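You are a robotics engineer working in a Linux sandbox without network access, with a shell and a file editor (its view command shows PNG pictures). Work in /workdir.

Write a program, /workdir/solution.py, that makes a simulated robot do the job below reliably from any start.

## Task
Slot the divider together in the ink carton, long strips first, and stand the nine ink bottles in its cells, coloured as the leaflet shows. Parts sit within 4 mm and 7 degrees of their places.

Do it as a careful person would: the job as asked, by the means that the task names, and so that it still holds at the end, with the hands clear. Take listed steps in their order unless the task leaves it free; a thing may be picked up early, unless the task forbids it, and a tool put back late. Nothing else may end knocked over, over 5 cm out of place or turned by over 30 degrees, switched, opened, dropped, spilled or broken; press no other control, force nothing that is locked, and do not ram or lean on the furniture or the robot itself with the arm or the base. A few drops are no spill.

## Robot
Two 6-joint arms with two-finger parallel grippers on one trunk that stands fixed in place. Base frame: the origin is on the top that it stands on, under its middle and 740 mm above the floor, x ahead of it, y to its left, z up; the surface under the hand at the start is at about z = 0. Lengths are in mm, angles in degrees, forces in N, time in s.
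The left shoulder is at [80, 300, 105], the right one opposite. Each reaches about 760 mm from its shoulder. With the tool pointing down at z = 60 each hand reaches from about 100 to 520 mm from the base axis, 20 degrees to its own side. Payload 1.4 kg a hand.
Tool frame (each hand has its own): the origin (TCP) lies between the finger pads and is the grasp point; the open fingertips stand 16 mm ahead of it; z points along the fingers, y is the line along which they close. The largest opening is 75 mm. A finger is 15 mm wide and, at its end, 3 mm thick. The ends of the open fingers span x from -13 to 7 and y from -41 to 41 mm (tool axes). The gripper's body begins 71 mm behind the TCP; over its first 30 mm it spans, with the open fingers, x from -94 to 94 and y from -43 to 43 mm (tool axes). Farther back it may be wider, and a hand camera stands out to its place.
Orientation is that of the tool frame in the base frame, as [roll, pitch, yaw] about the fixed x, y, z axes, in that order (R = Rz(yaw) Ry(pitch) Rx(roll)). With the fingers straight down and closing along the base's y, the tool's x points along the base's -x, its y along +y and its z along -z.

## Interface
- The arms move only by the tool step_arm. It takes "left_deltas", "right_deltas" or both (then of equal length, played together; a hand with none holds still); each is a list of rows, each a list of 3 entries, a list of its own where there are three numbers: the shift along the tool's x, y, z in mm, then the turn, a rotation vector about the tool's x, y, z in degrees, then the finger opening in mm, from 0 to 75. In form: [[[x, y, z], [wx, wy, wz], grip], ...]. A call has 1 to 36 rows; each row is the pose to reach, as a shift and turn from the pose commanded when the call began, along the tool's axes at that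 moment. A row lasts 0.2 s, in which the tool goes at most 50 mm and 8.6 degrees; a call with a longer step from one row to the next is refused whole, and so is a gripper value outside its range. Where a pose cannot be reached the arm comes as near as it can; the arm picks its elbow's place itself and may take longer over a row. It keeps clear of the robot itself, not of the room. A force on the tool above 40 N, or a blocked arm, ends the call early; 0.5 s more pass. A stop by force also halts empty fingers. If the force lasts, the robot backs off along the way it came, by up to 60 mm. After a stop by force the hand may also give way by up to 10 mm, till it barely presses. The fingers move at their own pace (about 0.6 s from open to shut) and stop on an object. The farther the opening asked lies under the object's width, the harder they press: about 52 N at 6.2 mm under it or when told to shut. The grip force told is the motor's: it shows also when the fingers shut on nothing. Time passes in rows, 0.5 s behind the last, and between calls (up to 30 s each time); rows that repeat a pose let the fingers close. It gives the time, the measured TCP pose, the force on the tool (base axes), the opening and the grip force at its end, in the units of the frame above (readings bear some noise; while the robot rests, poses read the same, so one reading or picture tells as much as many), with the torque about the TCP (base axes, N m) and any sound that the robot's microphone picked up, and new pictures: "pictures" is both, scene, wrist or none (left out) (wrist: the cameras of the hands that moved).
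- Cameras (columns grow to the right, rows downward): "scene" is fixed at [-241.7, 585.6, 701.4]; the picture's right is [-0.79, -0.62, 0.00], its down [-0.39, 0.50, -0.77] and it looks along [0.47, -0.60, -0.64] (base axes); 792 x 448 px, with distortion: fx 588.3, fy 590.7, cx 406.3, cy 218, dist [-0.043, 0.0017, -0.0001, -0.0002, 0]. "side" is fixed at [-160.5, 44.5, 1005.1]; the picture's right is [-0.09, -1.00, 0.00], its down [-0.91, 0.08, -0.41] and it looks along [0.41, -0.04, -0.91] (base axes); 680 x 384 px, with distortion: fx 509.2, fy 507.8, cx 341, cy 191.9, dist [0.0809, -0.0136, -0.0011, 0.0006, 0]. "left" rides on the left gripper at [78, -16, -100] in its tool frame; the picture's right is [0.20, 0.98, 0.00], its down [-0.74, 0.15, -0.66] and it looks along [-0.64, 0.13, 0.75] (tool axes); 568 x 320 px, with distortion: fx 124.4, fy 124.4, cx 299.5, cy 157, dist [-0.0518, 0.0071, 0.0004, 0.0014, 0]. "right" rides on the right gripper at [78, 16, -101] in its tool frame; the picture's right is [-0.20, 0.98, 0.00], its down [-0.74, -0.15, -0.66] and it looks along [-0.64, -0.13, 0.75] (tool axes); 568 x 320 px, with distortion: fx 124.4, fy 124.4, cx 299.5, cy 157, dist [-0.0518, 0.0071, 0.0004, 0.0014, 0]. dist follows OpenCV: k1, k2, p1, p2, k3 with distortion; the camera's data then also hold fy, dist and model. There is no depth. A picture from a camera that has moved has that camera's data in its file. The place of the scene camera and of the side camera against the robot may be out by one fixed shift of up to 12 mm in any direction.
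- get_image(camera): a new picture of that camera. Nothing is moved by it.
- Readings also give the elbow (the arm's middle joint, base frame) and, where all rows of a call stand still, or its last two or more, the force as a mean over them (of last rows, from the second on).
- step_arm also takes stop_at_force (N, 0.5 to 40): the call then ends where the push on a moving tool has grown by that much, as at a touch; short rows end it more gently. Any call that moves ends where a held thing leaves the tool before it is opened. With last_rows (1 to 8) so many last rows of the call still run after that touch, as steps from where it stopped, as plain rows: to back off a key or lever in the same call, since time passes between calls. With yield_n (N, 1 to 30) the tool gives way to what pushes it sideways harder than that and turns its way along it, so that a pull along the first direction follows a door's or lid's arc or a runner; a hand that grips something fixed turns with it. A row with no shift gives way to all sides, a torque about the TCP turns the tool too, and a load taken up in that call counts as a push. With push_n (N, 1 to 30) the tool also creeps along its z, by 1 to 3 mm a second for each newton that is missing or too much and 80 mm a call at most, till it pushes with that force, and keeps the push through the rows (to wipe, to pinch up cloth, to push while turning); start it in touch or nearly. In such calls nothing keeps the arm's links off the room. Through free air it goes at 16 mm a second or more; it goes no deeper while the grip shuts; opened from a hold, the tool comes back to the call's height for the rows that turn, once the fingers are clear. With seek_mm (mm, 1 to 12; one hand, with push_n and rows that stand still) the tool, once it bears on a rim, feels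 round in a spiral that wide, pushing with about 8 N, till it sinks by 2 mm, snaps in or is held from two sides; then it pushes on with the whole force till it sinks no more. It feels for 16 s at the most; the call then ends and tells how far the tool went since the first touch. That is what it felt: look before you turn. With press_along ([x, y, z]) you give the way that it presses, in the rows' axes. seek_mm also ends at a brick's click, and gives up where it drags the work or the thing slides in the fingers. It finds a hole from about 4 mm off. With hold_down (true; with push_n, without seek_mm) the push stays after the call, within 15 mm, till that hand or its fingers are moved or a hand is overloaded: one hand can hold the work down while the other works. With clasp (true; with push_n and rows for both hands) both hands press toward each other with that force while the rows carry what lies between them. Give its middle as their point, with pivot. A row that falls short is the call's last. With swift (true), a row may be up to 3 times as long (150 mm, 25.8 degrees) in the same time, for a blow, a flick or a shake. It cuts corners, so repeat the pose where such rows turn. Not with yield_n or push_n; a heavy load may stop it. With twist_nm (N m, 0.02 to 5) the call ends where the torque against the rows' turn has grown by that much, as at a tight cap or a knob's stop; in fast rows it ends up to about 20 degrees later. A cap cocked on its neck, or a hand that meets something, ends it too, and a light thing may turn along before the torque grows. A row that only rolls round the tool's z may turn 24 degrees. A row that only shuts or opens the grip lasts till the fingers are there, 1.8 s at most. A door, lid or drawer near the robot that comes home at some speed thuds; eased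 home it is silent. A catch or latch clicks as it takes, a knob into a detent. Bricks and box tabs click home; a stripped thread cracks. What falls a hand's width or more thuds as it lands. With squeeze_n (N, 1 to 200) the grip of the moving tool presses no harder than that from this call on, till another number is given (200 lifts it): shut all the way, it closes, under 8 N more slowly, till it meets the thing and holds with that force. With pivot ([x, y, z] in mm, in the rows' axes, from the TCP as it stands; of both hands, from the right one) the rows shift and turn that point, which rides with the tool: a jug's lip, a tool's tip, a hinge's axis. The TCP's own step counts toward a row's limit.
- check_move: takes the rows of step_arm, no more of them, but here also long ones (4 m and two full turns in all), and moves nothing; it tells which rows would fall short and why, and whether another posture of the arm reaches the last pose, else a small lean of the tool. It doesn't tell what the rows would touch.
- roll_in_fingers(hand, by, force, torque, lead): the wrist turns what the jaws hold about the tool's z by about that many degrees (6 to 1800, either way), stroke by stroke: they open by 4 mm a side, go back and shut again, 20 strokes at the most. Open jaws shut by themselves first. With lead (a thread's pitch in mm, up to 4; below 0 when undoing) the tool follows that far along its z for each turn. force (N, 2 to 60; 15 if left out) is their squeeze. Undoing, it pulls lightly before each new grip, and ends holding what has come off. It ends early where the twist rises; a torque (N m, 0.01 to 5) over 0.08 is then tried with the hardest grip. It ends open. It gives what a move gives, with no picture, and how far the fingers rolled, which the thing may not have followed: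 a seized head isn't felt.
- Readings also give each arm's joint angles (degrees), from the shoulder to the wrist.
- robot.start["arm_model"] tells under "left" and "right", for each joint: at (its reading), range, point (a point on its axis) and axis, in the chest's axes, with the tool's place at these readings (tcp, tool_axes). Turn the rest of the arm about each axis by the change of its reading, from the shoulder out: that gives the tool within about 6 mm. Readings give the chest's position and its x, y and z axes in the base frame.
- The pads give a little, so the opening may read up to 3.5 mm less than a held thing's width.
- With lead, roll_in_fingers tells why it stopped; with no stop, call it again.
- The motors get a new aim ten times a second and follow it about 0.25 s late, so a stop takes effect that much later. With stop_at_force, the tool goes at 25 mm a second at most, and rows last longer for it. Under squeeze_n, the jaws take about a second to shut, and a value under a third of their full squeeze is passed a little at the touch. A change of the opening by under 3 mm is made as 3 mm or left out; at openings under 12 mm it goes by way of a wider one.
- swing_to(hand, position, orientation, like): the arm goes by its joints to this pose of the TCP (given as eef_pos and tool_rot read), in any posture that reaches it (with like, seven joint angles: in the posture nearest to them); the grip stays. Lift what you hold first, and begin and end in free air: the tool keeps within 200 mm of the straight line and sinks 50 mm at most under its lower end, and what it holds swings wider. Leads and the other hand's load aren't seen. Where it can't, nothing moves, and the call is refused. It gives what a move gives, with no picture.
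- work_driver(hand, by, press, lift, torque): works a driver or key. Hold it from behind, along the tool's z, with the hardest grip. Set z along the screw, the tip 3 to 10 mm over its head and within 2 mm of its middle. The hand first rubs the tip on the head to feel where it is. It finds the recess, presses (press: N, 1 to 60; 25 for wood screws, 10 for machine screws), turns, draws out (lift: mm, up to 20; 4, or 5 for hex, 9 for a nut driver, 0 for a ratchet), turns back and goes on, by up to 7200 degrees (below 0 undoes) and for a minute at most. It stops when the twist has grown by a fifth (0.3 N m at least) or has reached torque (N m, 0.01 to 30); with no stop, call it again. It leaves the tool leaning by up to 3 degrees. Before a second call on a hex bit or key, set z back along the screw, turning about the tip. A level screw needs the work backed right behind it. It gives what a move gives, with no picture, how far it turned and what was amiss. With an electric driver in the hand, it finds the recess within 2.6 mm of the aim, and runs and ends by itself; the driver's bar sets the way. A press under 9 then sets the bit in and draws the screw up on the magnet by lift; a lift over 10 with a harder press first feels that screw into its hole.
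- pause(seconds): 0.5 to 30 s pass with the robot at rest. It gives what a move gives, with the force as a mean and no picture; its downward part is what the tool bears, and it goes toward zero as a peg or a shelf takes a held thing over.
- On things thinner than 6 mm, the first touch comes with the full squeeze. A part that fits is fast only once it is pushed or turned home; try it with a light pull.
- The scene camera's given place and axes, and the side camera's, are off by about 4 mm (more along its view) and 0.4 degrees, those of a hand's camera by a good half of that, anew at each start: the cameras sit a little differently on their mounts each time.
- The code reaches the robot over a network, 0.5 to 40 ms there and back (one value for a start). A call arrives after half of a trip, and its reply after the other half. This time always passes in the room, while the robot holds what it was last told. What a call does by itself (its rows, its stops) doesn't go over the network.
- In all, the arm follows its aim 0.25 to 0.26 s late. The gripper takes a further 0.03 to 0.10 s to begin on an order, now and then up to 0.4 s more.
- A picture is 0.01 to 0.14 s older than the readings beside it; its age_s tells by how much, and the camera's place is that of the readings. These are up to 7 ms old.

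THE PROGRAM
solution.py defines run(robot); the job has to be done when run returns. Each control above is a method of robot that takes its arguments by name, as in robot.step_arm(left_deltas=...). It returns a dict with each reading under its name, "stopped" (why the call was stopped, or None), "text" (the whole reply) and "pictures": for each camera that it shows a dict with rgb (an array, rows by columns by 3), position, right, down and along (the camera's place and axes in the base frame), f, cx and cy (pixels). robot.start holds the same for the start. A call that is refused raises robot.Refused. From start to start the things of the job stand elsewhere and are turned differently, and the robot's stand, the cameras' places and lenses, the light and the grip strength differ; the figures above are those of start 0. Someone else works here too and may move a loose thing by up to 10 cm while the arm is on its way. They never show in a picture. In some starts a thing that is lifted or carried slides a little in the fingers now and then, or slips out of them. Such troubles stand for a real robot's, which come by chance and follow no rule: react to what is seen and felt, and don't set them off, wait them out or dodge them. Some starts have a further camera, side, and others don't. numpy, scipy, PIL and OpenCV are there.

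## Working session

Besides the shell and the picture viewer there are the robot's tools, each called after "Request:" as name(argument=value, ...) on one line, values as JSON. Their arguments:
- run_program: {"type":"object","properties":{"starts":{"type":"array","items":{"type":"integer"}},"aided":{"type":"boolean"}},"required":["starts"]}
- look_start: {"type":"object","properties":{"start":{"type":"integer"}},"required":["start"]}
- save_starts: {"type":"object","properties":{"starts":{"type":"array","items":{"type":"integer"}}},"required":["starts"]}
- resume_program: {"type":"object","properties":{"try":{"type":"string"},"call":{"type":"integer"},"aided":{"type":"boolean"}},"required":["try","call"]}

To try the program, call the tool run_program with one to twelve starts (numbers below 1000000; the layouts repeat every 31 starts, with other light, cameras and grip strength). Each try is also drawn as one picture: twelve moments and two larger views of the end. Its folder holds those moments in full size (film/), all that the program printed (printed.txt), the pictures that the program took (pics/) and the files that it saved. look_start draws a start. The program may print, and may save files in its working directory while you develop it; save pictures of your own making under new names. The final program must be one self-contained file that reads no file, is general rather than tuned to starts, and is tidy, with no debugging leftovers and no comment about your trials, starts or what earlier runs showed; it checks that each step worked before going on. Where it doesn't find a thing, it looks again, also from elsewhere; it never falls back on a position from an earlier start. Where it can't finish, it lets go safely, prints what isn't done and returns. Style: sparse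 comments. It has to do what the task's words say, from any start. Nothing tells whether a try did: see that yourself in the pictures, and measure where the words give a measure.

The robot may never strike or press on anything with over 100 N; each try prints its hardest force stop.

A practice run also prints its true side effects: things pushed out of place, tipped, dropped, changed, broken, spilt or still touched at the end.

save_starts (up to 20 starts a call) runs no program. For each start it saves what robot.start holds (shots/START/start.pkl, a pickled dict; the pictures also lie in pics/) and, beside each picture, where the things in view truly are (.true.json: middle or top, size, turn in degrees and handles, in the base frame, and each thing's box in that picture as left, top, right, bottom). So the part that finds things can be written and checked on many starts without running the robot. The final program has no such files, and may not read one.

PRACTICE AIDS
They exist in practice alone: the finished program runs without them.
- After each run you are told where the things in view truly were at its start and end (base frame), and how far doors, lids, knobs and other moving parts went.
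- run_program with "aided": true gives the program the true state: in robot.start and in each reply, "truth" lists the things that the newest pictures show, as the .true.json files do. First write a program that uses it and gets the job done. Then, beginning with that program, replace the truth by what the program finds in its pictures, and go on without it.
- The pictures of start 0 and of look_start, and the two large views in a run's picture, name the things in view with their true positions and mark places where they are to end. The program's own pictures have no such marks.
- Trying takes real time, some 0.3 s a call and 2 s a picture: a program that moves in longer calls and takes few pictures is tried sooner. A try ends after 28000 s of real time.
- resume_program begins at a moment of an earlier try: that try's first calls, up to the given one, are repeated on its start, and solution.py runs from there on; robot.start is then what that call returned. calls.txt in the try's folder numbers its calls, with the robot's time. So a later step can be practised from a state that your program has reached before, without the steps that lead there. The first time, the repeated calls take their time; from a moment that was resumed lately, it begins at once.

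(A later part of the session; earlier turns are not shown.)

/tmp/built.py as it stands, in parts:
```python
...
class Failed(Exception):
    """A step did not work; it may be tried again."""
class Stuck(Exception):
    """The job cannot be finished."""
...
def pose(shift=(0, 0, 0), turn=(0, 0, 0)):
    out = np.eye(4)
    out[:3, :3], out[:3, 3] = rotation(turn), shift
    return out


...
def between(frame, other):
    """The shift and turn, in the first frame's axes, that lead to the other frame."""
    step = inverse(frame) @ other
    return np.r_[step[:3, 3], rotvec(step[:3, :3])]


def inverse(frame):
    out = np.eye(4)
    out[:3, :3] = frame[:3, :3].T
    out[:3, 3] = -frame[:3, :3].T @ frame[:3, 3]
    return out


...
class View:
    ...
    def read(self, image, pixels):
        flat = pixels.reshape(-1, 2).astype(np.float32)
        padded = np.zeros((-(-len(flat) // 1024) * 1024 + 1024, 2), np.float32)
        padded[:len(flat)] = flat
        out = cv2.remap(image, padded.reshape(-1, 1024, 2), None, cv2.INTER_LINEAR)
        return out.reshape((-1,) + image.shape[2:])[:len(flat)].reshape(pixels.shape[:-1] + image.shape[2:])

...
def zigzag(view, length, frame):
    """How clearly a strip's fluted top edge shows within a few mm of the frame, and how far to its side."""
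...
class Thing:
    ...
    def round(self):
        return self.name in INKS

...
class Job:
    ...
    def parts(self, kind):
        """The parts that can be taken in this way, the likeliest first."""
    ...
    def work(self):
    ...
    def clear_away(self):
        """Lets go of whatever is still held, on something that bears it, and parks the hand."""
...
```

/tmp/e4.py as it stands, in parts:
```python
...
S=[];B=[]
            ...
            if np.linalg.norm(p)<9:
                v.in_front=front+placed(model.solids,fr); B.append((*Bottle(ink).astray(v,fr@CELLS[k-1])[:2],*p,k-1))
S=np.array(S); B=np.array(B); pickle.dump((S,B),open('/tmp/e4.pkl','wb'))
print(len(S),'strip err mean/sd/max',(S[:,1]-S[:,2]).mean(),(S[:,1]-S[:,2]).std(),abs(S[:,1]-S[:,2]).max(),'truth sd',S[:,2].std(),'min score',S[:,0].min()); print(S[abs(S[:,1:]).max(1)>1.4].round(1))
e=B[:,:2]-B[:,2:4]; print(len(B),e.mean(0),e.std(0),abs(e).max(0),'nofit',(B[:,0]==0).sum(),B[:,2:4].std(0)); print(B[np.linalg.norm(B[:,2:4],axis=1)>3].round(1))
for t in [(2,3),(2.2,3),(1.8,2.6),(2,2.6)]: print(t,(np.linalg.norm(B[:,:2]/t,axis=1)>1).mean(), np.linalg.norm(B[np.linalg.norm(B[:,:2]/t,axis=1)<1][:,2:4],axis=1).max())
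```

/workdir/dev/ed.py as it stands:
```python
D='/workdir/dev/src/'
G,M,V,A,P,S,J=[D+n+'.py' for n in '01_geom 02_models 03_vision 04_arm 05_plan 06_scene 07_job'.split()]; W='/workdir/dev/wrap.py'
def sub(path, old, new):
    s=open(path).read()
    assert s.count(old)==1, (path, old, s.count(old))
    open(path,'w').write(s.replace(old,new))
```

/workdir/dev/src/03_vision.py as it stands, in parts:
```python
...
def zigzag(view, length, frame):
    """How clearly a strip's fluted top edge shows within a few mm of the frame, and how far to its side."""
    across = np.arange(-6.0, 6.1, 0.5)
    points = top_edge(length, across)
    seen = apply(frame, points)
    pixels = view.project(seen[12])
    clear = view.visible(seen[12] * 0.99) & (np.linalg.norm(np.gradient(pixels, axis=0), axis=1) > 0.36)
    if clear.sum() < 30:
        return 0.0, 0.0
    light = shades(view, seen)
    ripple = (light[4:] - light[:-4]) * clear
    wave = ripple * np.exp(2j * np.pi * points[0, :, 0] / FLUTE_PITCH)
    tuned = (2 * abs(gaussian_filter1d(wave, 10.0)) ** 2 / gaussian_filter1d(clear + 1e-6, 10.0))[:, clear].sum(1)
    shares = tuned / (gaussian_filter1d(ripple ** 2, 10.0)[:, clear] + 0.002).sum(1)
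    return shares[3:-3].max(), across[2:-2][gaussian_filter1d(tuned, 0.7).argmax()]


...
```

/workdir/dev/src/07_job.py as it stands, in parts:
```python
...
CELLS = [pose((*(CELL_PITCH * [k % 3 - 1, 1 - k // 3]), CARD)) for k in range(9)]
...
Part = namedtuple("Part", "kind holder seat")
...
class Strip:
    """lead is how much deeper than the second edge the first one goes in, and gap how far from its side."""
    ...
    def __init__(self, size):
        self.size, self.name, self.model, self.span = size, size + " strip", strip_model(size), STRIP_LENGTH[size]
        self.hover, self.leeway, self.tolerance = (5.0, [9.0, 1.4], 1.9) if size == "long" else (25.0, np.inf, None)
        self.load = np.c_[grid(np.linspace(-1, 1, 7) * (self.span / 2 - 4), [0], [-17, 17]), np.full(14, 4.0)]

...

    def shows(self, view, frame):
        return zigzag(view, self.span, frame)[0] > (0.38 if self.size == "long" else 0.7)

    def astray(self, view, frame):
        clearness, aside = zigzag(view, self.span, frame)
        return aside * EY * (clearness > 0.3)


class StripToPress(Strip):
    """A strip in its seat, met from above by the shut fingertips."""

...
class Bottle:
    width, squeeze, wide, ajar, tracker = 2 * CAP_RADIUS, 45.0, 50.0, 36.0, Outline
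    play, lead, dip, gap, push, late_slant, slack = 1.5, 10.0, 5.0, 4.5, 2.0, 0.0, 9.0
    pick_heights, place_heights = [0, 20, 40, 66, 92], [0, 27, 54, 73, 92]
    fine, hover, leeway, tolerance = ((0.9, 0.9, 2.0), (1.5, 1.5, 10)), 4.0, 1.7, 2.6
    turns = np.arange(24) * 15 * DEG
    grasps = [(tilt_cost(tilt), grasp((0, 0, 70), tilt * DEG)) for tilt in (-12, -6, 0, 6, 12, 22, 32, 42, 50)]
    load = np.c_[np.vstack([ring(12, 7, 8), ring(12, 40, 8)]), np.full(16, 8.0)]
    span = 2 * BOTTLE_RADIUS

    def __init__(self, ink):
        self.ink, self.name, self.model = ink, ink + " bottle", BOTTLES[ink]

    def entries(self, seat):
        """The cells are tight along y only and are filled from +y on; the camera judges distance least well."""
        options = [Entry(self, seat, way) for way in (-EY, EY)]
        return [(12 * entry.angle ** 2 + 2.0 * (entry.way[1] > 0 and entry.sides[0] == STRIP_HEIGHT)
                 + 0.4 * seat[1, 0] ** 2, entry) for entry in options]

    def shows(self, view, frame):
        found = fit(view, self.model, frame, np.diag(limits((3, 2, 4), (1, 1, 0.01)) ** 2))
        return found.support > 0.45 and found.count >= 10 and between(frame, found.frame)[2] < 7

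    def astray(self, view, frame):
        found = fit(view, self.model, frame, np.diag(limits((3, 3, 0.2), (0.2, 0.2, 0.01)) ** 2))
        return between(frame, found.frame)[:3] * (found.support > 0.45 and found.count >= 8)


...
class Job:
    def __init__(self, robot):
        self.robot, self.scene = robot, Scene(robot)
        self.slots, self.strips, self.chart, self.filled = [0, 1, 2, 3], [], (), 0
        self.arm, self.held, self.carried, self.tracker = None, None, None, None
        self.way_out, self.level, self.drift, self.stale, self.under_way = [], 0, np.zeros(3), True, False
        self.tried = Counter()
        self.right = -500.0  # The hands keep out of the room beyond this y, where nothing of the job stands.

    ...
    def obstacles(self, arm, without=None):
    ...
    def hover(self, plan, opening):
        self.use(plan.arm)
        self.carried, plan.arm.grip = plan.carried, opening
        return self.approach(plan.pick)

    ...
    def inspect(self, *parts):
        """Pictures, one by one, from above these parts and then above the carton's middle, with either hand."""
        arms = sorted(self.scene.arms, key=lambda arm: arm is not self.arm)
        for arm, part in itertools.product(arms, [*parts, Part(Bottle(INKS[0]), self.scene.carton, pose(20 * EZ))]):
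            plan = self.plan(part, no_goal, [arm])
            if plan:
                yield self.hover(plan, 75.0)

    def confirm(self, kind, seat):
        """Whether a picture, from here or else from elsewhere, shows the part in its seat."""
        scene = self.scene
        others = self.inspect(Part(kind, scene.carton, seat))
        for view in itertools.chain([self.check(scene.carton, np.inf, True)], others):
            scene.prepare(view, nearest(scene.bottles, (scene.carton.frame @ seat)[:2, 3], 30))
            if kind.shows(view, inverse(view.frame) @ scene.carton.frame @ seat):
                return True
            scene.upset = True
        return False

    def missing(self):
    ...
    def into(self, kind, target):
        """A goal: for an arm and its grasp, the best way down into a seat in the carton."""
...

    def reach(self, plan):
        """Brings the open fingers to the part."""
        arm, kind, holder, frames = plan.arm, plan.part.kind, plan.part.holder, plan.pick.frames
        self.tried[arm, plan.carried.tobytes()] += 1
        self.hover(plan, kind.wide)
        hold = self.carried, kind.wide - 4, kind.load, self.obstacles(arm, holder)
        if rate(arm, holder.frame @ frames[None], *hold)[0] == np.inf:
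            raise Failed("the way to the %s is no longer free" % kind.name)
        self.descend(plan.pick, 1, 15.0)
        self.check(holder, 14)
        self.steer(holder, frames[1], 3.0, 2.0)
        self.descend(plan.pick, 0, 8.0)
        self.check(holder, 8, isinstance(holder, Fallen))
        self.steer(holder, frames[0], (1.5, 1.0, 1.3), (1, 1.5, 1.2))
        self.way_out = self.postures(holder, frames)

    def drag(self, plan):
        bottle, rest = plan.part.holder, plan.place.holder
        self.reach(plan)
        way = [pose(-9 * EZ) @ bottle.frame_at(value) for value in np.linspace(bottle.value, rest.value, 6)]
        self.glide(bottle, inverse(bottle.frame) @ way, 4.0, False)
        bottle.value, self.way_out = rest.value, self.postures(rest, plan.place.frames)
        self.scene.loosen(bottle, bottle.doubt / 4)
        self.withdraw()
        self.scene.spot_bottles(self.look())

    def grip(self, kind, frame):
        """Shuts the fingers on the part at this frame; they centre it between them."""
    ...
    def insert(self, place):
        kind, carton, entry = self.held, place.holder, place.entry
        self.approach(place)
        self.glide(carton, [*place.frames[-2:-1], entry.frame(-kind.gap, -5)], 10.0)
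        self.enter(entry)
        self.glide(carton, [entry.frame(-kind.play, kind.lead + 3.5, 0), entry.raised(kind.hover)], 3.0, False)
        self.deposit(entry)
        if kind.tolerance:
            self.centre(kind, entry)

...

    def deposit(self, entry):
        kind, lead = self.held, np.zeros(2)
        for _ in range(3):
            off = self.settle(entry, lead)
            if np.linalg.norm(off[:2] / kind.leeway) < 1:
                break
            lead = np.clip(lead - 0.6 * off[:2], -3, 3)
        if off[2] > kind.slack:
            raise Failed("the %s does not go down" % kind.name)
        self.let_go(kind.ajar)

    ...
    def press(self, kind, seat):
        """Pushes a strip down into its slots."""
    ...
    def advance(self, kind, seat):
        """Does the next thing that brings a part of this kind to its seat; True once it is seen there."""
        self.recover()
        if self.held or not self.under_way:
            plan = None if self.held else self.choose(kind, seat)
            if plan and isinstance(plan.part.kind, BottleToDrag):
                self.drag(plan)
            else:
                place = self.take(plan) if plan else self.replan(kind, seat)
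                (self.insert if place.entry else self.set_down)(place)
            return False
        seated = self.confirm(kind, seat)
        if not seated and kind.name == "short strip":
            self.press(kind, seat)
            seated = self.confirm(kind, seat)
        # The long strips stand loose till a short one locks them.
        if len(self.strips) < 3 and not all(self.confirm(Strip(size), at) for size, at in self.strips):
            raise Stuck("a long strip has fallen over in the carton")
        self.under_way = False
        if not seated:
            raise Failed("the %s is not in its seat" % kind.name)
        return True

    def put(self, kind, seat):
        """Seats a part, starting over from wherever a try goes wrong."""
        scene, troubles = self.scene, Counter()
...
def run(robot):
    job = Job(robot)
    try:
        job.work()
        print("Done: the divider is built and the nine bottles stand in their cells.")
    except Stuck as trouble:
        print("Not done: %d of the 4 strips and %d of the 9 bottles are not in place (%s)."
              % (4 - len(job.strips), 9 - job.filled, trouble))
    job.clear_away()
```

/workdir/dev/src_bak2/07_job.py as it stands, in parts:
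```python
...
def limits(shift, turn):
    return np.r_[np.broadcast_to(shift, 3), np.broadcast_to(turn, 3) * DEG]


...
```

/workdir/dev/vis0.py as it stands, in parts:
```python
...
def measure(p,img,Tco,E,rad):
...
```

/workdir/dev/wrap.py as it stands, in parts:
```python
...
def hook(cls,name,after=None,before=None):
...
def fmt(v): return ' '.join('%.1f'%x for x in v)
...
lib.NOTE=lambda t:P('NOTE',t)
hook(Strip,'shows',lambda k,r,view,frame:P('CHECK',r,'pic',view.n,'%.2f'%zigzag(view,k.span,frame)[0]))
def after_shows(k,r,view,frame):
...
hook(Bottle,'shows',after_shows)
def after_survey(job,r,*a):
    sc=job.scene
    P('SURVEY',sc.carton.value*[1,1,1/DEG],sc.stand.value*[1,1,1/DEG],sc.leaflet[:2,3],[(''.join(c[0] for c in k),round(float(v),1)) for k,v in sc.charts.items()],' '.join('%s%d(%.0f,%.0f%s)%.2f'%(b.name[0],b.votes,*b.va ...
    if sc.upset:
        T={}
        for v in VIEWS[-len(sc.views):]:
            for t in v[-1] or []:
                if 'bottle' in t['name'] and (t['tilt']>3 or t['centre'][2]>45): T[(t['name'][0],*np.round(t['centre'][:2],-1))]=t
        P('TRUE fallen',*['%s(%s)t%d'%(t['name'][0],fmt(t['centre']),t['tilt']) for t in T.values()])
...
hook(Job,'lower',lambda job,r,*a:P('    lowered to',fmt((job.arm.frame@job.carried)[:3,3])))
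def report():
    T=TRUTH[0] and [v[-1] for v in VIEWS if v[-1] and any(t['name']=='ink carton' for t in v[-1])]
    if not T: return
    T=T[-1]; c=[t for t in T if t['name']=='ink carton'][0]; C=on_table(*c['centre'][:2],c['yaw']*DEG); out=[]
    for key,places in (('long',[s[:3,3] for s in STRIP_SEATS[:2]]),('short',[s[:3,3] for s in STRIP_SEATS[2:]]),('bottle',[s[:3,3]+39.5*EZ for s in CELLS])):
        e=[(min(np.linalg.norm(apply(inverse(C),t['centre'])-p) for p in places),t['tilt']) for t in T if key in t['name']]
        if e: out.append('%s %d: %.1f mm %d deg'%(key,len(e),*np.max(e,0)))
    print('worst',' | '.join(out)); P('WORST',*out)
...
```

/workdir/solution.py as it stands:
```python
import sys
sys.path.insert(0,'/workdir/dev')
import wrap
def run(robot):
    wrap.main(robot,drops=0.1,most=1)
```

```bash
cd /workdir/dev; cat > /tmp/p.py <<'E'
from ed import *
sub(V,'across[2:-2][gaussian_filter1d(tuned, 0.7).argmax()]','across[2:-2][gaussian_filter1d(tuned * shares, 0.7).argmax()]')
sub(J,'''        self.hover, self.leeway, self.tolerance = (5.0, [9.0, 1.4], 1.9) if size == "long" else (25.0, np.inf, None)
''','''        self.hover, self.leeway, self.tolerance = (5.0, [9.0, 1.4], 2.2) if size == "long" else (25.0, np.inf, np.inf)
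''')
sub(J,'''    def shows(self, view, frame):
        return zigzag(view, self.span, frame)[0] > (0.38 if self.size == "long" else 0.7)

    def astray(self, view, frame):
        clearness, aside = zigzag(view, self.span, frame)
        return aside * EY * (clearness > 0.3)
''','''    def astray(self, view, frame):
        """How far the picture shows the part from this frame; None if it is not there."""
        clearness, aside = zigzag(view, self.span, frame)
        return aside * EY if clearness > (0.38 if self.size == "long" else 0.7) else None
''')
sub(J,'''4.0, 1.7, 2.6
''','''4.0, 1.7, [2.2, 2.8]
''')
sub(J,'''    def shows(self, view, frame):
        found = fit(view, self.model, frame, np.diag(limits((3, 2, 4), (1, 1, 0.01)) ** 2))
        return found.support > 0.45 and found.count >= 10 and between(frame, found.frame)[2] < 7

    def astray(self, view, frame):
        found = fit(view, self.model, frame, np.diag(limits((3, 3, 0.2), (0.2, 0.2, 0.01)) ** 2))
        return between(frame, found.frame)[:3] * (found.support > 0.45 and found.count >= 8)
''','''    def astray(self, view, frame):
        free = fit(view, self.model, frame, np.diag(limits((3, 2, 4), (1, 1, 0.01)) ** 2))
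        if free.support < 0.45 or free.count < 10 or between(frame, free.frame)[2] > 7:
            return None
        grounded = fit(view, self.model, frame, np.diag(limits((3, 3, 0.2), (0.2, 0.2, 0.01)) ** 2), free.frame)
        return between(frame, (grounded if grounded.support > 0.45 else free).frame)[:3] * [1, 1, 0]
''')
sub(J,'''    def confirm(self, kind, seat):
        """Whether a picture, from here or else from elsewhere, shows the part in its seat."""
''','''    def measure(self, kind, seat):
        """How far a picture, from here or else from elsewhere, shows the part from its seat; None if none shows it."""
''')
sub(J,'''            if kind.shows(view, inverse(view.frame) @ scene.carton.frame @ seat):
                return True
            scene.upset = True
        return False
''','''            off = kind.astray(view, inverse(view.frame) @ scene.carton.frame @ seat)
            if off is not None:
                return off
            scene.upset = True
        return None
''')
sub(J,'''    def reach(self, plan):
        """Brings the open fingers to the part."""
        arm, kind, holder, frames = plan.arm, plan.part.kind, plan.part.holder, plan.pick.frames
        self.tried[arm, plan.carried.tobytes()] += 1
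        self.hover(plan, kind.wide)
        hold = self.carried, kind.wide - 4, kind.load, self.obstacles(arm, holder)
''','''    def reach(self, plan, opening):
        """Brings the open fingers to the part."""
        arm, kind, holder, frames = plan.arm, plan.part.kind, plan.part.holder, plan.pick.frames
        self.tried[arm, plan.carried.tobytes()] += 1
        self.hover(plan, opening)
        hold = self.carried, opening - 4, kind.load, self.obstacles(arm, holder)
''')
sub(J,'''        self.reach(plan)
        way = [''','''        self.reach(plan, plan.part.kind.wide)
        way = [''')
sub(J,'''        self.reach(plan)
        self.grip(plan.part.kind''','''        self.reach(plan, plan.part.kind.wide)
        self.grip(plan.part.kind''')
s=open(J).read()
a=s.index('        if kind.tolerance:\n'); b=s.index('    def deposit(')
s=s[:a]+'''
    def centre(self, kind, seat, off):
        """Takes a part that stands well off its place in the carton, and sets it down again."""
        carton = self.scene.carton
        plan = self.plan(Part(kind, carton, seat), self.into(kind, seat))
        if not plan:
            raise Failed("the %s cannot be taken again" % kind.name)
        pick = plan.place._replace(frames=pose(off) @ plan.place.frames)
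        self.reach(plan._replace(pick=pick), kind.ajar + 6)
        self.grip(kind, carton.frame @ pick.frames[0])
        self.deposit(plan.place.entry)

'''+s[b:]
open(J,'w').write(s)
sub(J,'''        if not plan:
            raise Failed("the %s cannot be taken again" % kind.name)
        pick = plan.place._replace(frames=pose(off) @ plan.place.frames)
        self.reach(plan._replace(pick=pick), kind.ajar + 6)
        self.grip(kind, carton.frame @ pick.frames[0])
        self.deposit(plan.place.entry)
''','''        if plan:
            pick = plan.place._replace(frames=pose(off) @ plan.place.frames)
            self.reach(plan._replace(pick=pick), kind.ajar + 6)
            self.grip(kind, carton.frame @ pick.frames[0])
            self.deposit(plan.place.entry)
''')
sub(J,'''        seated = self.confirm(kind, seat)
        if not seated and kind.name == "short strip":
            self.press(kind, seat)
            seated = self.confirm(kind, seat)
        # The long strips stand loose till a short one locks them.
        if len(self.strips) < 3 and not all(self.confirm(Strip(size), at) for size, at in self.strips):
            raise Stuck("a long strip has fallen over in the carton")
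        self.under_way = False
        if not seated:
''','''        off = self.measure(kind, seat)
        if off is None and kind.name == "short strip":
            self.press(kind, seat)
            off = self.measure(kind, seat)
        if off is not None and np.linalg.norm(off[:2] / kind.tolerance) > 1 and self.touch_ups < 4:
            self.touch_ups += 1
            self.centre(kind, seat, off)
            return False
        # The long strips stand loose till a short one locks them.
        if len(self.strips) < 3 and any(self.measure(Strip(size), at) is None for size, at in self.strips):
            raise Stuck("a long strip has fallen over in the carton")
        self.under_way, self.touch_ups = False, 0
        if off is None:
''')
sub(J,'''        self.tried = Counter()
        self.right''','''        self.tried, self.touch_ups = Counter(), 0
        self.right''')
s=open(W).read()
a=s.index("hook(Strip,'shows'"); b=s.index("def after_survey")
s=s[:a]+'''hook(Strip,'astray',lambda k,r,view,frame:P('CHECK',r is not None,'pic',view.n,'%.2f'%zigzag(view,k.span,frame)[0],'off',r))
def after_shows(k,r,view,frame):
    f=fit(view,k.model,frame,np.diag(limits((3,2,4),(1,1,0.01))**2)); P('CHECK',r is not None,'pic',view.n,'%.2f'%f.support,f.count,fmt(between(frame,f.frame)[:3]),'off',r is not None and fmt(r[:2]))
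hook(Bottle,'astray',after_shows)
hook(Job,'centre',before=lambda job,k,seat,off:P('NOTE centre',fmt(off)))
'''+s[b:]
open(W,'w').write(s)
s=open('/tmp/e4.py').read()
s=s.replace("B.append((*Bottle(ink).astray(v,fr@CELLS[k-1])[:2],*p,k-1))","o=Bottle(ink).astray(v,fr@CELLS[k-1]); B.append((*(np.zeros(2) if o is None else o[:2]),*p,k-1))").replace("[(2,3),(2.2,3),(1.8,2.6),(2,2.6)]","[(2.2,2.8),(2.4,2.8),(2.6,2.6)]").replace("print(S[abs(S[:,1:]).max(1)>1.4].round(1))","print(S[abs(S[:,1:]).max(1)>2.1].round(1))").replace("; print(B[np.linalg.norm(B[:,2:4],axis=1)>3].round(1))","; print(B[abs(e).max(1)>1.3].round(1))")
open('/tmp/e4.py','w').write(s)
E
PYTHONPATH=.:$PYTHONPATH python /tmp/p.py; grep -n "confirm\|shows" src/07_job.py; PYTHONPATH=.:$PYTHONPATH python /tmp/e4.py
```

```text
70:        """How far the picture shows the part from this frame; None if it is not there."""
256:        """How far a picture, from here or else from elsewhere, shows the part from its seat; None if none shows it."""
106 strip err mean/sd/max -0.09729072424063635 0.7605238106264894 2.4865981944201394 truth sd 0.9824885848322569 min score 0.5766896478673157
[[ 0.7 -4.  -1.5]
 [ 0.9 -2.5 -1.5]
 [ 0.6 -4.  -3.6]]
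259 [ 0.04 -0.03] [0.65 0.59] [3.99 1.53] nofit 1 [1.39 1.48]
[[-3.2  1.5 -1.9  1.4  5. ]
 [ 0.4  2.1  2.   2.5  8. ]
 [ 0.5  0.5  0.  -1.   3. ]
 [-1.6  0.3  0.   0.   4. ]
 [ 0.8  0.   2.5  0.1  7. ]
 [ 0.5 -1.8 -0.9 -1.2  2. ]
 [-0.1  2.  -2.   1.4  6. ]
 [-1.1  0.9 -1.6  2.2  1. ]
 [ 0.9 -2.6 -0.5 -2.3  1. ]
 [ 0.4 -1.3  0.8 -0.   1. ]
 [ 0.8 -0.3 -0.7 -0.2  2. ]
 [ 0.7  1.3  0.1  2.7  3. ]
 [ 0.4 -0.   0.4  1.3  0. ]
 [ 0.   0.  -4.  -0.1  5. ]
 [-0.8 -0.3 -0.7  1.3  3. ]
 [-0.4  1.5 -1.8  1.6  6. ]
 [-0.5  0.  -1.  -1.3  7. ]]
(2.2, 2.8) 0.16216216216216217 3.992632749872169
(2.4, 2.8) 0.14671814671814673 3.992632749872169
(2.6, 2.6) 0.15444015444015444 3.992632749872169
```

```bash
cd /workdir/dev; cat > /tmp/p.py <<'E'
from ed import *
sub(J,'''        self.tried, self.touch_ups = Counter(), 0
''','''        self.tried, self.touch_ups, self.flaws = Counter(), 0, []
''')
sub(J,'''            raise Failed("the %s is not in its seat" % kind.name)
        return True
''','''            raise Failed("the %s is not in its seat" % kind.name)
        if np.linalg.norm(off) > 4:
            self.flaws.append("a %s stands %.1f mm off its place" % (kind.name, np.linalg.norm(off)))
        return True
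''')
sub(J,'''        job.work()
        print("Done: the divider is built and the nine bottles stand in their cells.")
    except Stuck as trouble:
        print("Not done: %d of the 4 strips and %d of the 9 bottles are not in place (%s)."
              % (4 - len(job.strips), 9 - job.filled, trouble))
    job.clear_away()''','''        job.work()
    except Stuck as trouble:
        job.flaws.append("%d of the 4 strips and %d of the 9 bottles are not in place (%s)"
                         % (4 - len(job.strips), 9 - job.filled, trouble))
    job.clear_away()
    if job.flaws:
        print("Not done: %s." % "; ".join(job.flaws))
    else:
        print("Done: the divider is built and the nine bottles stand in their cells.")''')
sub(W,'''def report():''','''_goals=Job.goals
def goals(job,kind,target):
    G=_goals(job,kind,target)
    if CFG.get('drag',0)>0 and len(G)>1 and job.parts(G[2][0]) and not job.held:
        CFG['drag']-=1; return G[2:3]+G
    return G
Job.goals=goals
def report():''')
E
PYTHONPATH=.:$PYTHONPATH python /tmp/p.py; cat mk.sh; ./mk.sh "drops=0.15,most=1,drag=1"
```

```text
#!/bin/bash
# mk.sh 'args'  -> dev wrapper as solution.py
printf "import sys\nsys.path.insert(0,'/workdir/dev')\nimport wrap\ndef run(robot):\n    wrap.main(robot,%s)\n" "$1" > /workdir/solution.py
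```

Request:
run_program(starts=[233,214,228,230,47,236,237,238], aided=true)

```text
start 233: the program ran to its end; ended at 1172 s after 652 calls; force stops 0; side effects: none; picture: runs/031_start233/film.png
truly, at the start (base frame, mm): ink carton middle [365.0, -235.0, 25.0], turned -101.0 degrees; long divider strip middle [315.0, -52.0, 33.0], turned -69.0 degrees; short divider strip middle [397.0, -20.0, 33.0], turned -69.0 degrees; long divider strip middle [356.0, -36.0, 33.0], turned -69.0 degrees; short divider strip middle [438.0, -4.0, 33.0], turned -69.0 degrees; red ink bottle middle [497.0, -212.0, 40.0], turned -104.0 degrees; green ink bottle middle [199.0, -251.0, 40.0], turned -179.0 degrees; blue ink bottle middle [160.0, -349.0, 40.0], turned 134.0 degrees; green ink bottle middle [362.0, -464.0, 40.0], turned -154.0 degrees; yellow ink bottle middle [392.0, -538.0, 40.0], turned -93.0 degrees; green ink bottle middle [361.0, -616.0, 40.0], turned 108.0 degrees; blue ink bottle middle [226.0, -186.0, 40.0], turned 107.0 degrees; green ink bottle middle [429.0, -379.0, 40.0], turned 87.0 degrees; red ink bottle middle [168.0, -468.0, 40.0], turned 138.0 degrees; blue plug middle [404.0, 252.0, 7.0], turned -90.0 degrees; blue plug middle [404.0, 338.0, 7.0], turned -90.0 degrees
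truly, at the end (base frame, mm): ink carton middle [348.0, -235.0, 25.0], turned -100.0 degrees; long divider strip middle [370.0, -239.0, 25.0], turned -98.0 degrees; short divider strip middle [343.0, -261.0, 25.0], turned 170.0 degrees; long divider strip middle [323.0, -231.0, 25.0], turned 81.0 degrees; short divider strip middle [351.0, -209.0, 25.0], turned 170.0 degrees; red ink bottle middle [310.0, -176.0, 43.0], turned -83.0 degrees; green ink bottle middle [300.0, -228.0, 43.0], turned -143.0 degrees; blue ink bottle middle [404.0, -191.0, 43.0], turned -156.0 degrees; green ink bottle middle [355.0, -182.0, 43.0], turned -103.0 degrees; yellow ink bottle middle [347.0, -235.0, 43.0], turned -55.0 degrees; green ink bottle middle [392.0, -242.0, 43.0], turned 31.0 degrees; blue ink bottle middle [292.0, -280.0, 43.0], turned 100.0 degrees; green ink bottle middle [337.0, -287.0, 43.0], turned 108.0 degrees; red ink bottle middle [384.0, -296.0, 43.0], turned -140.0 degrees; blue lead middle [291.0, 295.0, 3.0]; blue plug middle [404.0, 338.0, 7.0], turned -90.0 degrees
Done: the divider is built and the nine bottles stand in their cells.
worst long 2: 1.9 mm 0 deg | short 2: 1.6 mm 0 deg | bottle 9: 2.6 mm 0 deg
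real time 1541 s, 230 pictures

start 214: the program ran to its end; ended at 1114 s after 640 calls; force stops 0; side effects: none; picture: runs/031_start214/film.png
truly, at the start (base frame, mm): ink carton middle [414.0, -388.0, 25.0], turned 177.0 degrees; long divider strip middle [261.0, -140.0, 33.0], turned -79.0 degrees; short divider strip middle [347.0, -123.0, 33.0], turned -79.0 degrees; long divider strip middle [304.0, -131.0, 33.0], turned -79.0 degrees; short divider strip middle [390.0, -114.0, 33.0], turned -79.0 degrees; red ink bottle middle [110.0, -511.0, 40.0], turned -149.0 degrees; green ink bottle middle [273.0, -361.0, 40.0], turned -49.0 degrees; blue ink bottle middle [296.0, -691.0, 40.0], turned 57.0 degrees; green ink bottle middle [409.0, -527.0, 40.0], turned -78.0 degrees; yellow ink bottle middle [357.0, -614.0, 40.0], turned -77.0 degrees; green ink bottle middle [149.0, -364.0, 40.0], turned 92.0 degrees; blue ink bottle middle [265.0, -272.0, 40.0], turned 148.0 degrees; green ink bottle middle [478.0, -539.0, 40.0], turned 69.0 degrees; red ink bottle middle [225.0, -572.0, 40.0], turned 174.0 degrees; blue plug middle [404.0, 238.0, 7.0], turned -90.0 degrees; blue plug middle [404.0, 152.0, 7.0], turned -90.0 degrees
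truly, at the end (base frame, mm): ink carton middle [413.0, -364.0, 25.0], turned 177.0 degrees; long divider strip middle [411.0, -387.0, 25.0], turned 177.0 degrees; short divider strip middle [386.0, -363.0, 25.0], turned 88.0 degrees; long divider strip middle [413.0, -341.0, 25.0], turned 177.0 degrees; short divider strip middle [438.0, -366.0, 25.0], turned 87.0 degrees; red ink bottle middle [358.0, -408.0, 43.0], turned -121.0 degrees; green ink bottle middle [417.0, -319.0, 43.0], turned -37.0 degrees; blue ink bottle middle [462.0, -414.0, 43.0], turned 117.0 degrees; green ink bottle middle [467.0, -367.0, 43.0], turned -147.0 degrees; yellow ink bottle middle [414.0, -363.0, 43.0], turned -29.0 degrees; green ink bottle middle [407.0, -411.0, 43.0], turned 118.0 degrees; blue ink bottle middle [362.0, -316.0, 43.0], turned 146.0 degrees; green ink bottle middle [358.0, -363.0, 43.0], turned 99.0 degrees; red ink bottle middle [466.0, -321.0, 43.0], turned -127.0 degrees; blue lead middle [291.0, 195.0, 3.0]; blue plug middle [404.0, 238.0, 7.0], turned -90.0 degrees
Done: the divider is built and the nine bottles stand in their cells.
worst long 2: 1.3 mm 0 deg | short 2: 1.6 mm 0 deg | bottle 9: 3.6 mm 0 deg
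real time 1439 s, 222 pictures

start 228: the program ran to its end; ended at 1023 s after 662 calls; force stops 0; side effects: none; picture: runs/031_start228/film.png
truly, at the start (base frame, mm): ink carton middle [246.0, 55.0, 25.0], turned -94.0 degrees; long divider strip middle [191.0, 239.0, 33.0], turned -59.0 degrees; short divider strip middle [266.0, 284.0, 33.0], turned -59.0 degrees; long divider strip middle [228.0, 261.0, 33.0], turned -59.0 degrees; short divider strip middle [304.0, 307.0, 33.0], turned -59.0 degrees; red ink bottle middle [101.0, 4.0, 40.0], turned -171.0 degrees; green ink bottle middle [166.0, -158.0, 40.0], turned -172.0 degrees; blue ink bottle middle [230.0, -167.0, 40.0], turned -81.0 degrees; green ink bottle middle [368.0, 142.0, 40.0], turned -127.0 degrees; yellow ink bottle middle [336.0, -178.0, 40.0], turned -132.0 degrees; green ink bottle middle [73.0, -156.0, 40.0], turned 106.0 degrees; blue ink bottle middle [103.0, 79.0, 40.0], turned 82.0 degrees; green ink bottle middle [317.0, -293.0, 40.0], turned -164.0 degrees; red ink bottle middle [185.0, -270.0, 40.0], turned 78.0 degrees; red plug middle [303.0, 402.0, 7.0], turned -90.0 degrees; strip stand middle [247.0, 273.0, 11.0], turned -59.0 degrees
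truly, at the end (base frame, mm): ink carton middle [236.0, 60.0, 25.0], turned -91.0 degrees; long divider strip middle [259.0, 59.0, 25.0], turned -89.0 degrees; short divider strip middle [236.0, 34.0, 25.0], turned -2.0 degrees; long divider strip middle [212.0, 60.0, 25.0], turned -91.0 degrees; short divider strip middle [236.0, 86.0, 25.0], turned -1.0 degrees; red ink bottle middle [191.0, 112.0, 43.0], turned -122.0 degrees; green ink bottle middle [234.0, 6.0, 43.0], turned -160.0 degrees; blue ink bottle middle [188.0, 9.0, 43.0], turned -38.0 degrees; green ink bottle middle [188.0, 62.0, 43.0], turned -161.0 degrees; yellow ink bottle middle [236.0, 58.0, 43.0], turned -73.0 degrees; green ink bottle middle [235.0, 111.0, 43.0], turned 146.0 degrees; blue ink bottle middle [284.0, 110.0, 43.0], turned -98.0 degrees; green ink bottle middle [284.0, 57.0, 43.0], turned -79.0 degrees; red ink bottle middle [282.0, 5.0, 43.0], turned 137.0 degrees; red lead middle [191.0, 445.0, 3.0]; red plug middle [303.0, 402.0, 7.0], turned -90.0 degrees
Done: the divider is built and the nine bottles stand in their cells.
worst long 2: 0.8 mm 0 deg | short 2: 0.7 mm 0 deg | bottle 9: 2.8 mm 0 deg
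real time 1386 s, 213 pictures

start 230: the program ran to its end; ended at 741 s after 520 calls; force stops 0; side effects: none; picture: runs/031_start230/film.png
truly, at the start (base frame, mm): ink carton middle [408.0, -355.0, 25.0], turned 83.0 degrees; long divider strip middle [240.0, 3.0, 33.0], turned -106.0 degrees; short divider strip middle [325.0, -22.0, 33.0], turned -106.0 degrees; long divider strip middle [283.0, -10.0, 33.0], turned -106.0 degrees; short divider strip middle [367.0, -34.0, 33.0], turned -106.0 degrees; red ink bottle middle [622.0, -580.0, 40.0], turned 1.0 degrees; green ink bottle middle [209.0, -332.0, 40.0], turned -64.0 degrees; blue ink bottle middle [128.0, -428.0, 40.0], turned -137.0 degrees; green ink bottle middle [510.0, -137.0, 40.0], turned 142.0 degrees; yellow ink bottle middle [508.0, -616.0, 40.0], turned 92.0 degrees; green ink bottle middle [211.0, -230.0, 40.0], turned -179.0 degrees; blue ink bottle middle [219.0, -148.0, 40.0], turned -46.0 degrees; green ink bottle middle [409.0, -186.0, 40.0], turned 64.0 degrees; red ink bottle middle [209.0, -476.0, 40.0], turned 145.0 degrees; blue plug middle [404.0, 252.0, 7.0], turned -90.0 degrees; blue plug middle [404.0, 338.0, 7.0], turned -90.0 degrees
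truly, at the end (base frame, mm): ink carton middle [392.0, -349.0, 25.0], turned 84.0 degrees; long divider strip middle [414.0, -350.0, 25.0], turned 85.0 degrees; short divider strip middle [388.0, -374.0, 25.0], turned 174.0 degrees; long divider strip middle [368.0, -346.0, 25.0], turned -96.0 degrees; short divider strip middle [394.0, -322.0, 25.0], turned 174.0 degrees; red ink bottle middle [434.0, -407.0, 43.0], turned 55.0 degrees; green ink bottle middle [384.0, -401.0, 43.0], turned -38.0 degrees; blue ink bottle middle [443.0, -301.0, 43.0], turned -141.0 degrees; green ink bottle middle [437.0, -355.0, 43.0], turned 122.0 degrees; yellow ink bottle middle [391.0, -348.0, 43.0], turned 117.0 degrees; green ink bottle middle [396.0, -297.0, 43.0], turned -169.0 degrees; blue ink bottle middle [338.0, -397.0, 43.0], turned -97.0 degrees; green ink bottle middle [346.0, -344.0, 43.0], turned 45.0 degrees; red ink bottle middle [350.0, -292.0, 43.0], turned -172.0 degrees; blue lead middle [291.0, 295.0, 3.0]; blue plug middle [404.0, 338.0, 7.0], turned -90.0 degrees
Done: the divider is built and the nine bottles stand in their cells.
worst long 2: 2.0 mm 0 deg | short 2: 1.8 mm 0 deg | bottle 9: 2.6 mm 0 deg
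real time 973 s, 176 pictures

start 47: the program ran to its end; ended at 916 s after 581 calls; force stops 0; side effects: none; picture: runs/031_start47/film.png
truly, at the start (base frame, mm): ink carton middle [365.0, -235.0, 25.0], turned -101.0 degrees; long divider strip middle [315.0, -52.0, 33.0], turned -69.0 degrees; short divider strip middle [397.0, -20.0, 33.0], turned -69.0 degrees; long divider strip middle [356.0, -36.0, 33.0], turned -69.0 degrees; short divider strip middle [438.0, -4.0, 33.0], turned -69.0 degrees; red ink bottle middle [497.0, -212.0, 40.0], turned -104.0 degrees; green ink bottle middle [199.0, -251.0, 40.0], turned -179.0 degrees; blue ink bottle middle [160.0, -349.0, 40.0], turned 134.0 degrees; green ink bottle middle [362.0, -464.0, 40.0], turned -154.0 degrees; yellow ink bottle middle [392.0, -538.0, 40.0], turned -93.0 degrees; green ink bottle middle [361.0, -616.0, 40.0], turned 108.0 degrees; blue ink bottle middle [226.0, -186.0, 40.0], turned 107.0 degrees; green ink bottle middle [429.0, -379.0, 40.0], turned 87.0 degrees; red ink bottle middle [168.0, -468.0, 40.0], turned 138.0 degrees; blue plug middle [404.0, 252.0, 7.0], turned -90.0 degrees; blue plug middle [404.0, 338.0, 7.0], turned -90.0 degrees
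truly, at the end (base frame, mm): ink carton middle [348.0, -233.0, 25.0], turned -100.0 degrees; long divider strip middle [371.0, -237.0, 25.0], turned -99.0 degrees; short divider strip middle [344.0, -259.0, 25.0], turned 170.0 degrees; long divider strip middle [325.0, -229.0, 25.0], turned 80.0 degrees; short divider strip middle [352.0, -207.0, 25.0], turned 170.0 degrees; red ink bottle middle [310.0, -175.0, 43.0], turned -81.0 degrees; green ink bottle middle [303.0, -224.0, 43.0], turned -141.0 degrees; blue ink bottle middle [405.0, -189.0, 43.0], turned -157.0 degrees; green ink bottle middle [357.0, -180.0, 43.0], turned 148.0 degrees; yellow ink bottle middle [348.0, -233.0, 43.0], turned -55.0 degrees; green ink bottle middle [395.0, -240.0, 43.0], turned 159.0 degrees; blue ink bottle middle [294.0, -277.0, 43.0], turned 101.0 degrees; green ink bottle middle [337.0, -285.0, 43.0], turned 109.0 degrees; red ink bottle middle [385.0, -294.0, 43.0], turned -139.0 degrees; blue lead middle [291.0, 295.0, 3.0]; blue plug middle [404.0, 338.0, 7.0], turned -90.0 degrees
Done: the divider is built and the nine bottles stand in their cells.
worst long 2: 0.2 mm 2 deg | short 2: 0.6 mm 0 deg | bottle 9: 2.6 mm 0 deg
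real time 1232 s, 189 pictures

start 236: the program ran to its end; ended at 872 s after 581 calls; force stops 0; side effects: none; picture: runs/031_start236/film.png
truly, at the start (base frame, mm): ink carton middle [363.0, -237.0, 25.0], turned -92.0 degrees; long divider strip middle [319.0, -20.0, 33.0], turned -81.0 degrees; short divider strip middle [406.0, -6.0, 33.0], turned -81.0 degrees; long divider strip middle [362.0, -13.0, 33.0], turned -81.0 degrees; short divider strip middle [449.0, 2.0, 33.0], turned -81.0 degrees; red ink bottle middle [233.0, -467.0, 40.0], turned 42.0 degrees; green ink bottle middle [326.0, -414.0, 40.0], turned -37.0 degrees; blue ink bottle middle [334.0, -531.0, 40.0], turned 71.0 degrees; green ink bottle middle [490.0, -169.0, 40.0], turned 2.0 degrees; yellow ink bottle middle [427.0, -575.0, 40.0], turned -128.0 degrees; green ink bottle middle [175.0, -541.0, 40.0], turned 33.0 degrees; blue ink bottle middle [238.0, -147.0, 40.0], turned 125.0 degrees; green ink bottle middle [433.0, -365.0, 40.0], turned 93.0 degrees; red ink bottle middle [244.0, -545.0, 40.0], turned 107.0 degrees; blue plug middle [404.0, 252.0, 7.0], turned -90.0 degrees; blue plug middle [404.0, 338.0, 7.0], turned -90.0 degrees
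truly, at the end (base frame, mm): ink carton middle [361.0, -246.0, 25.0], turned -95.0 degrees; long divider strip middle [338.0, -245.0, 25.0], turned -95.0 degrees; short divider strip middle [363.0, -221.0, 25.0], turned 174.0 degrees; long divider strip middle [384.0, -249.0, 25.0], turned -94.0 degrees; short divider strip middle [358.0, -273.0, 25.0], turned 174.0 degrees; red ink bottle middle [403.0, -303.0, 43.0], turned 82.0 degrees; green ink bottle middle [357.0, -299.0, 43.0], turned -25.0 degrees; blue ink bottle middle [310.0, -295.0, 43.0], turned 101.0 degrees; green ink bottle middle [365.0, -193.0, 43.0], turned 12.0 degrees; yellow ink bottle middle [359.0, -247.0, 43.0], turned -84.0 degrees; green ink bottle middle [315.0, -242.0, 43.0], turned 109.0 degrees; blue ink bottle middle [412.0, -198.0, 43.0], turned 107.0 degrees; green ink bottle middle [408.0, -249.0, 43.0], turned 118.0 degrees; red ink bottle middle [319.0, -190.0, 43.0], turned 178.0 degrees; blue lead middle [291.0, 295.0, 3.0]; blue plug middle [404.0, 338.0, 7.0], turned -90.0 degrees
Done: the divider is built and the nine bottles stand in their cells.
worst long 2: 1.1 mm 0 deg | short 2: 1.4 mm 0 deg | bottle 9: 2.3 mm 0 deg
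real time 1188 s, 202 pictures

start 237: the program ran to its end; ended at 973 s after 658 calls; force stops 0; side effects: none; picture: runs/031_start237/film.png
truly, at the start (base frame, mm): ink carton middle [199.0, 170.0, 25.0], turned 168.0 degrees; long divider strip middle [165.0, 409.0, 33.0], turned -126.0 degrees; short divider strip middle [237.0, 357.0, 33.0], turned -126.0 degrees; long divider strip middle [201.0, 383.0, 33.0], turned -126.0 degrees; short divider strip middle [272.0, 332.0, 33.0], turned -126.0 degrees; red ink bottle middle [210.0, -93.0, 40.0], turned -139.0 degrees; green ink bottle middle [57.0, -98.0, 40.0], turned -18.0 degrees; blue ink bottle middle [299.0, -138.0, 40.0], turned 112.0 degrees; green ink bottle middle [343.0, 79.0, 40.0], turned 4.0 degrees; yellow ink bottle middle [466.0, -179.0, 40.0], turned -141.0 degrees; green ink bottle middle [170.0, -22.0, 40.0], turned -102.0 degrees; blue ink bottle middle [399.0, 280.0, 40.0], turned 125.0 degrees; green ink bottle middle [397.0, -18.0, 40.0], turned -168.0 degrees; red ink bottle middle [253.0, -272.0, 40.0], turned -101.0 degrees; ink carton leaflet middle [559.0, 161.0, 133.0], turned -86.0 degrees; strip stand middle [219.0, 370.0, 11.0], turned -126.0 degrees
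truly, at the end (base frame, mm): ink carton middle [202.0, 176.0, 25.0], turned 168.0 degrees; long divider strip middle [198.0, 154.0, 25.0], turned 167.0 degrees; short divider strip middle [176.0, 182.0, 25.0], turned 78.0 degrees; long divider strip middle [207.0, 200.0, 25.0], turned 169.0 degrees; short divider strip middle [228.0, 171.0, 25.0], turned 79.0 degrees; red ink bottle middle [263.0, 211.0, 43.0], turned -77.0 degrees; green ink bottle middle [191.0, 129.0, 43.0], turned 1.0 degrees; blue ink bottle middle [246.0, 118.0, 43.0], turned 143.0 degrees; green ink bottle middle [212.0, 222.0, 43.0], turned 51.0 degrees; yellow ink bottle middle [201.0, 176.0, 43.0], turned -78.0 degrees; green ink bottle middle [150.0, 187.0, 43.0], turned -113.0 degrees; blue ink bottle middle [160.0, 234.0, 43.0], turned 112.0 degrees; green ink bottle middle [254.0, 164.0, 43.0], turned -152.0 degrees; red ink bottle middle [139.0, 140.0, 43.0], turned -7.0 degrees; strip stand middle [221.0, 369.0, 11.0], turned -126.0 degrees; red plug middle [303.0, 502.0, 7.0], turned -90.0 degrees
Done: the divider is built and the nine bottles stand in their cells.
worst long 2: 1.3 mm 0 deg | short 2: 0.5 mm 0 deg | bottle 9: 2.2 mm 0 deg
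real time 1264 s, 228 pictures

start 238: the program ran to its end; ended at 726 s after 519 calls; force stops 0; side effects: none; picture: runs/031_start238/film.png
truly, at the start (base frame, mm): ink carton middle [398.0, -243.0, 25.0], turned -90.0 degrees; long divider strip middle [270.0, 15.0, 33.0], turned -127.0 degrees; short divider strip middle [340.0, -38.0, 33.0], turned -127.0 degrees; long divider strip middle [305.0, -11.0, 33.0], turned -127.0 degrees; short divider strip middle [375.0, -65.0, 33.0], turned -127.0 degrees; red ink bottle middle [384.0, -454.0, 40.0], turned 36.0 degrees; green ink bottle middle [290.0, -401.0, 40.0], turned -94.0 degrees; blue ink bottle middle [166.0, -597.0, 40.0], turned -18.0 degrees; green ink bottle middle [431.0, -376.0, 40.0], turned 78.0 degrees; yellow ink bottle middle [446.0, -537.0, 40.0], turned -154.0 degrees; green ink bottle middle [216.0, -208.0, 40.0], turned -25.0 degrees; blue ink bottle middle [222.0, -365.0, 40.0], turned 177.0 degrees; green ink bottle middle [508.0, -461.0, 40.0], turned -9.0 degrees; red ink bottle middle [422.0, -610.0, 40.0], turned 178.0 degrees; blue plug middle [404.0, 338.0, 7.0], turned -90.0 degrees; blue plug middle [404.0, 252.0, 7.0], turned -90.0 degrees
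truly, at the end (base frame, mm): ink carton middle [379.0, -241.0, 25.0], turned -85.0 degrees; long divider strip middle [401.0, -239.0, 25.0], turned -85.0 degrees; short divider strip middle [380.0, -267.0, 25.0], turned -175.0 degrees; long divider strip middle [355.0, -243.0, 25.0], turned -85.0 degrees; short divider strip middle [376.0, -215.0, 25.0], turned -176.0 degrees; red ink bottle middle [327.0, -193.0, 43.0], turned 85.0 degrees; green ink bottle middle [373.0, -189.0, 43.0], turned -44.0 degrees; blue ink bottle middle [420.0, -185.0, 43.0], turned 78.0 degrees; green ink bottle middle [331.0, -245.0, 43.0], turned 111.0 degrees; yellow ink bottle middle [377.0, -240.0, 43.0], turned -118.0 degrees; green ink bottle middle [382.0, -293.0, 43.0], turned -19.0 degrees; blue ink bottle middle [336.0, -298.0, 43.0], turned -132.0 degrees; green ink bottle middle [423.0, -237.0, 43.0], turned 9.0 degrees; red ink bottle middle [429.0, -290.0, 43.0], turned -133.0 degrees; blue lead middle [291.0, 295.0, 3.0]; blue plug middle [404.0, 338.0, 7.0], turned -90.0 degrees
Done: the divider is built and the nine bottles stand in their cells.
worst long 2: 1.4 mm 0 deg | short 2: 1.4 mm 0 deg | bottle 9: 2.9 mm 0 deg
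real time 927 s, 174 pictures
```

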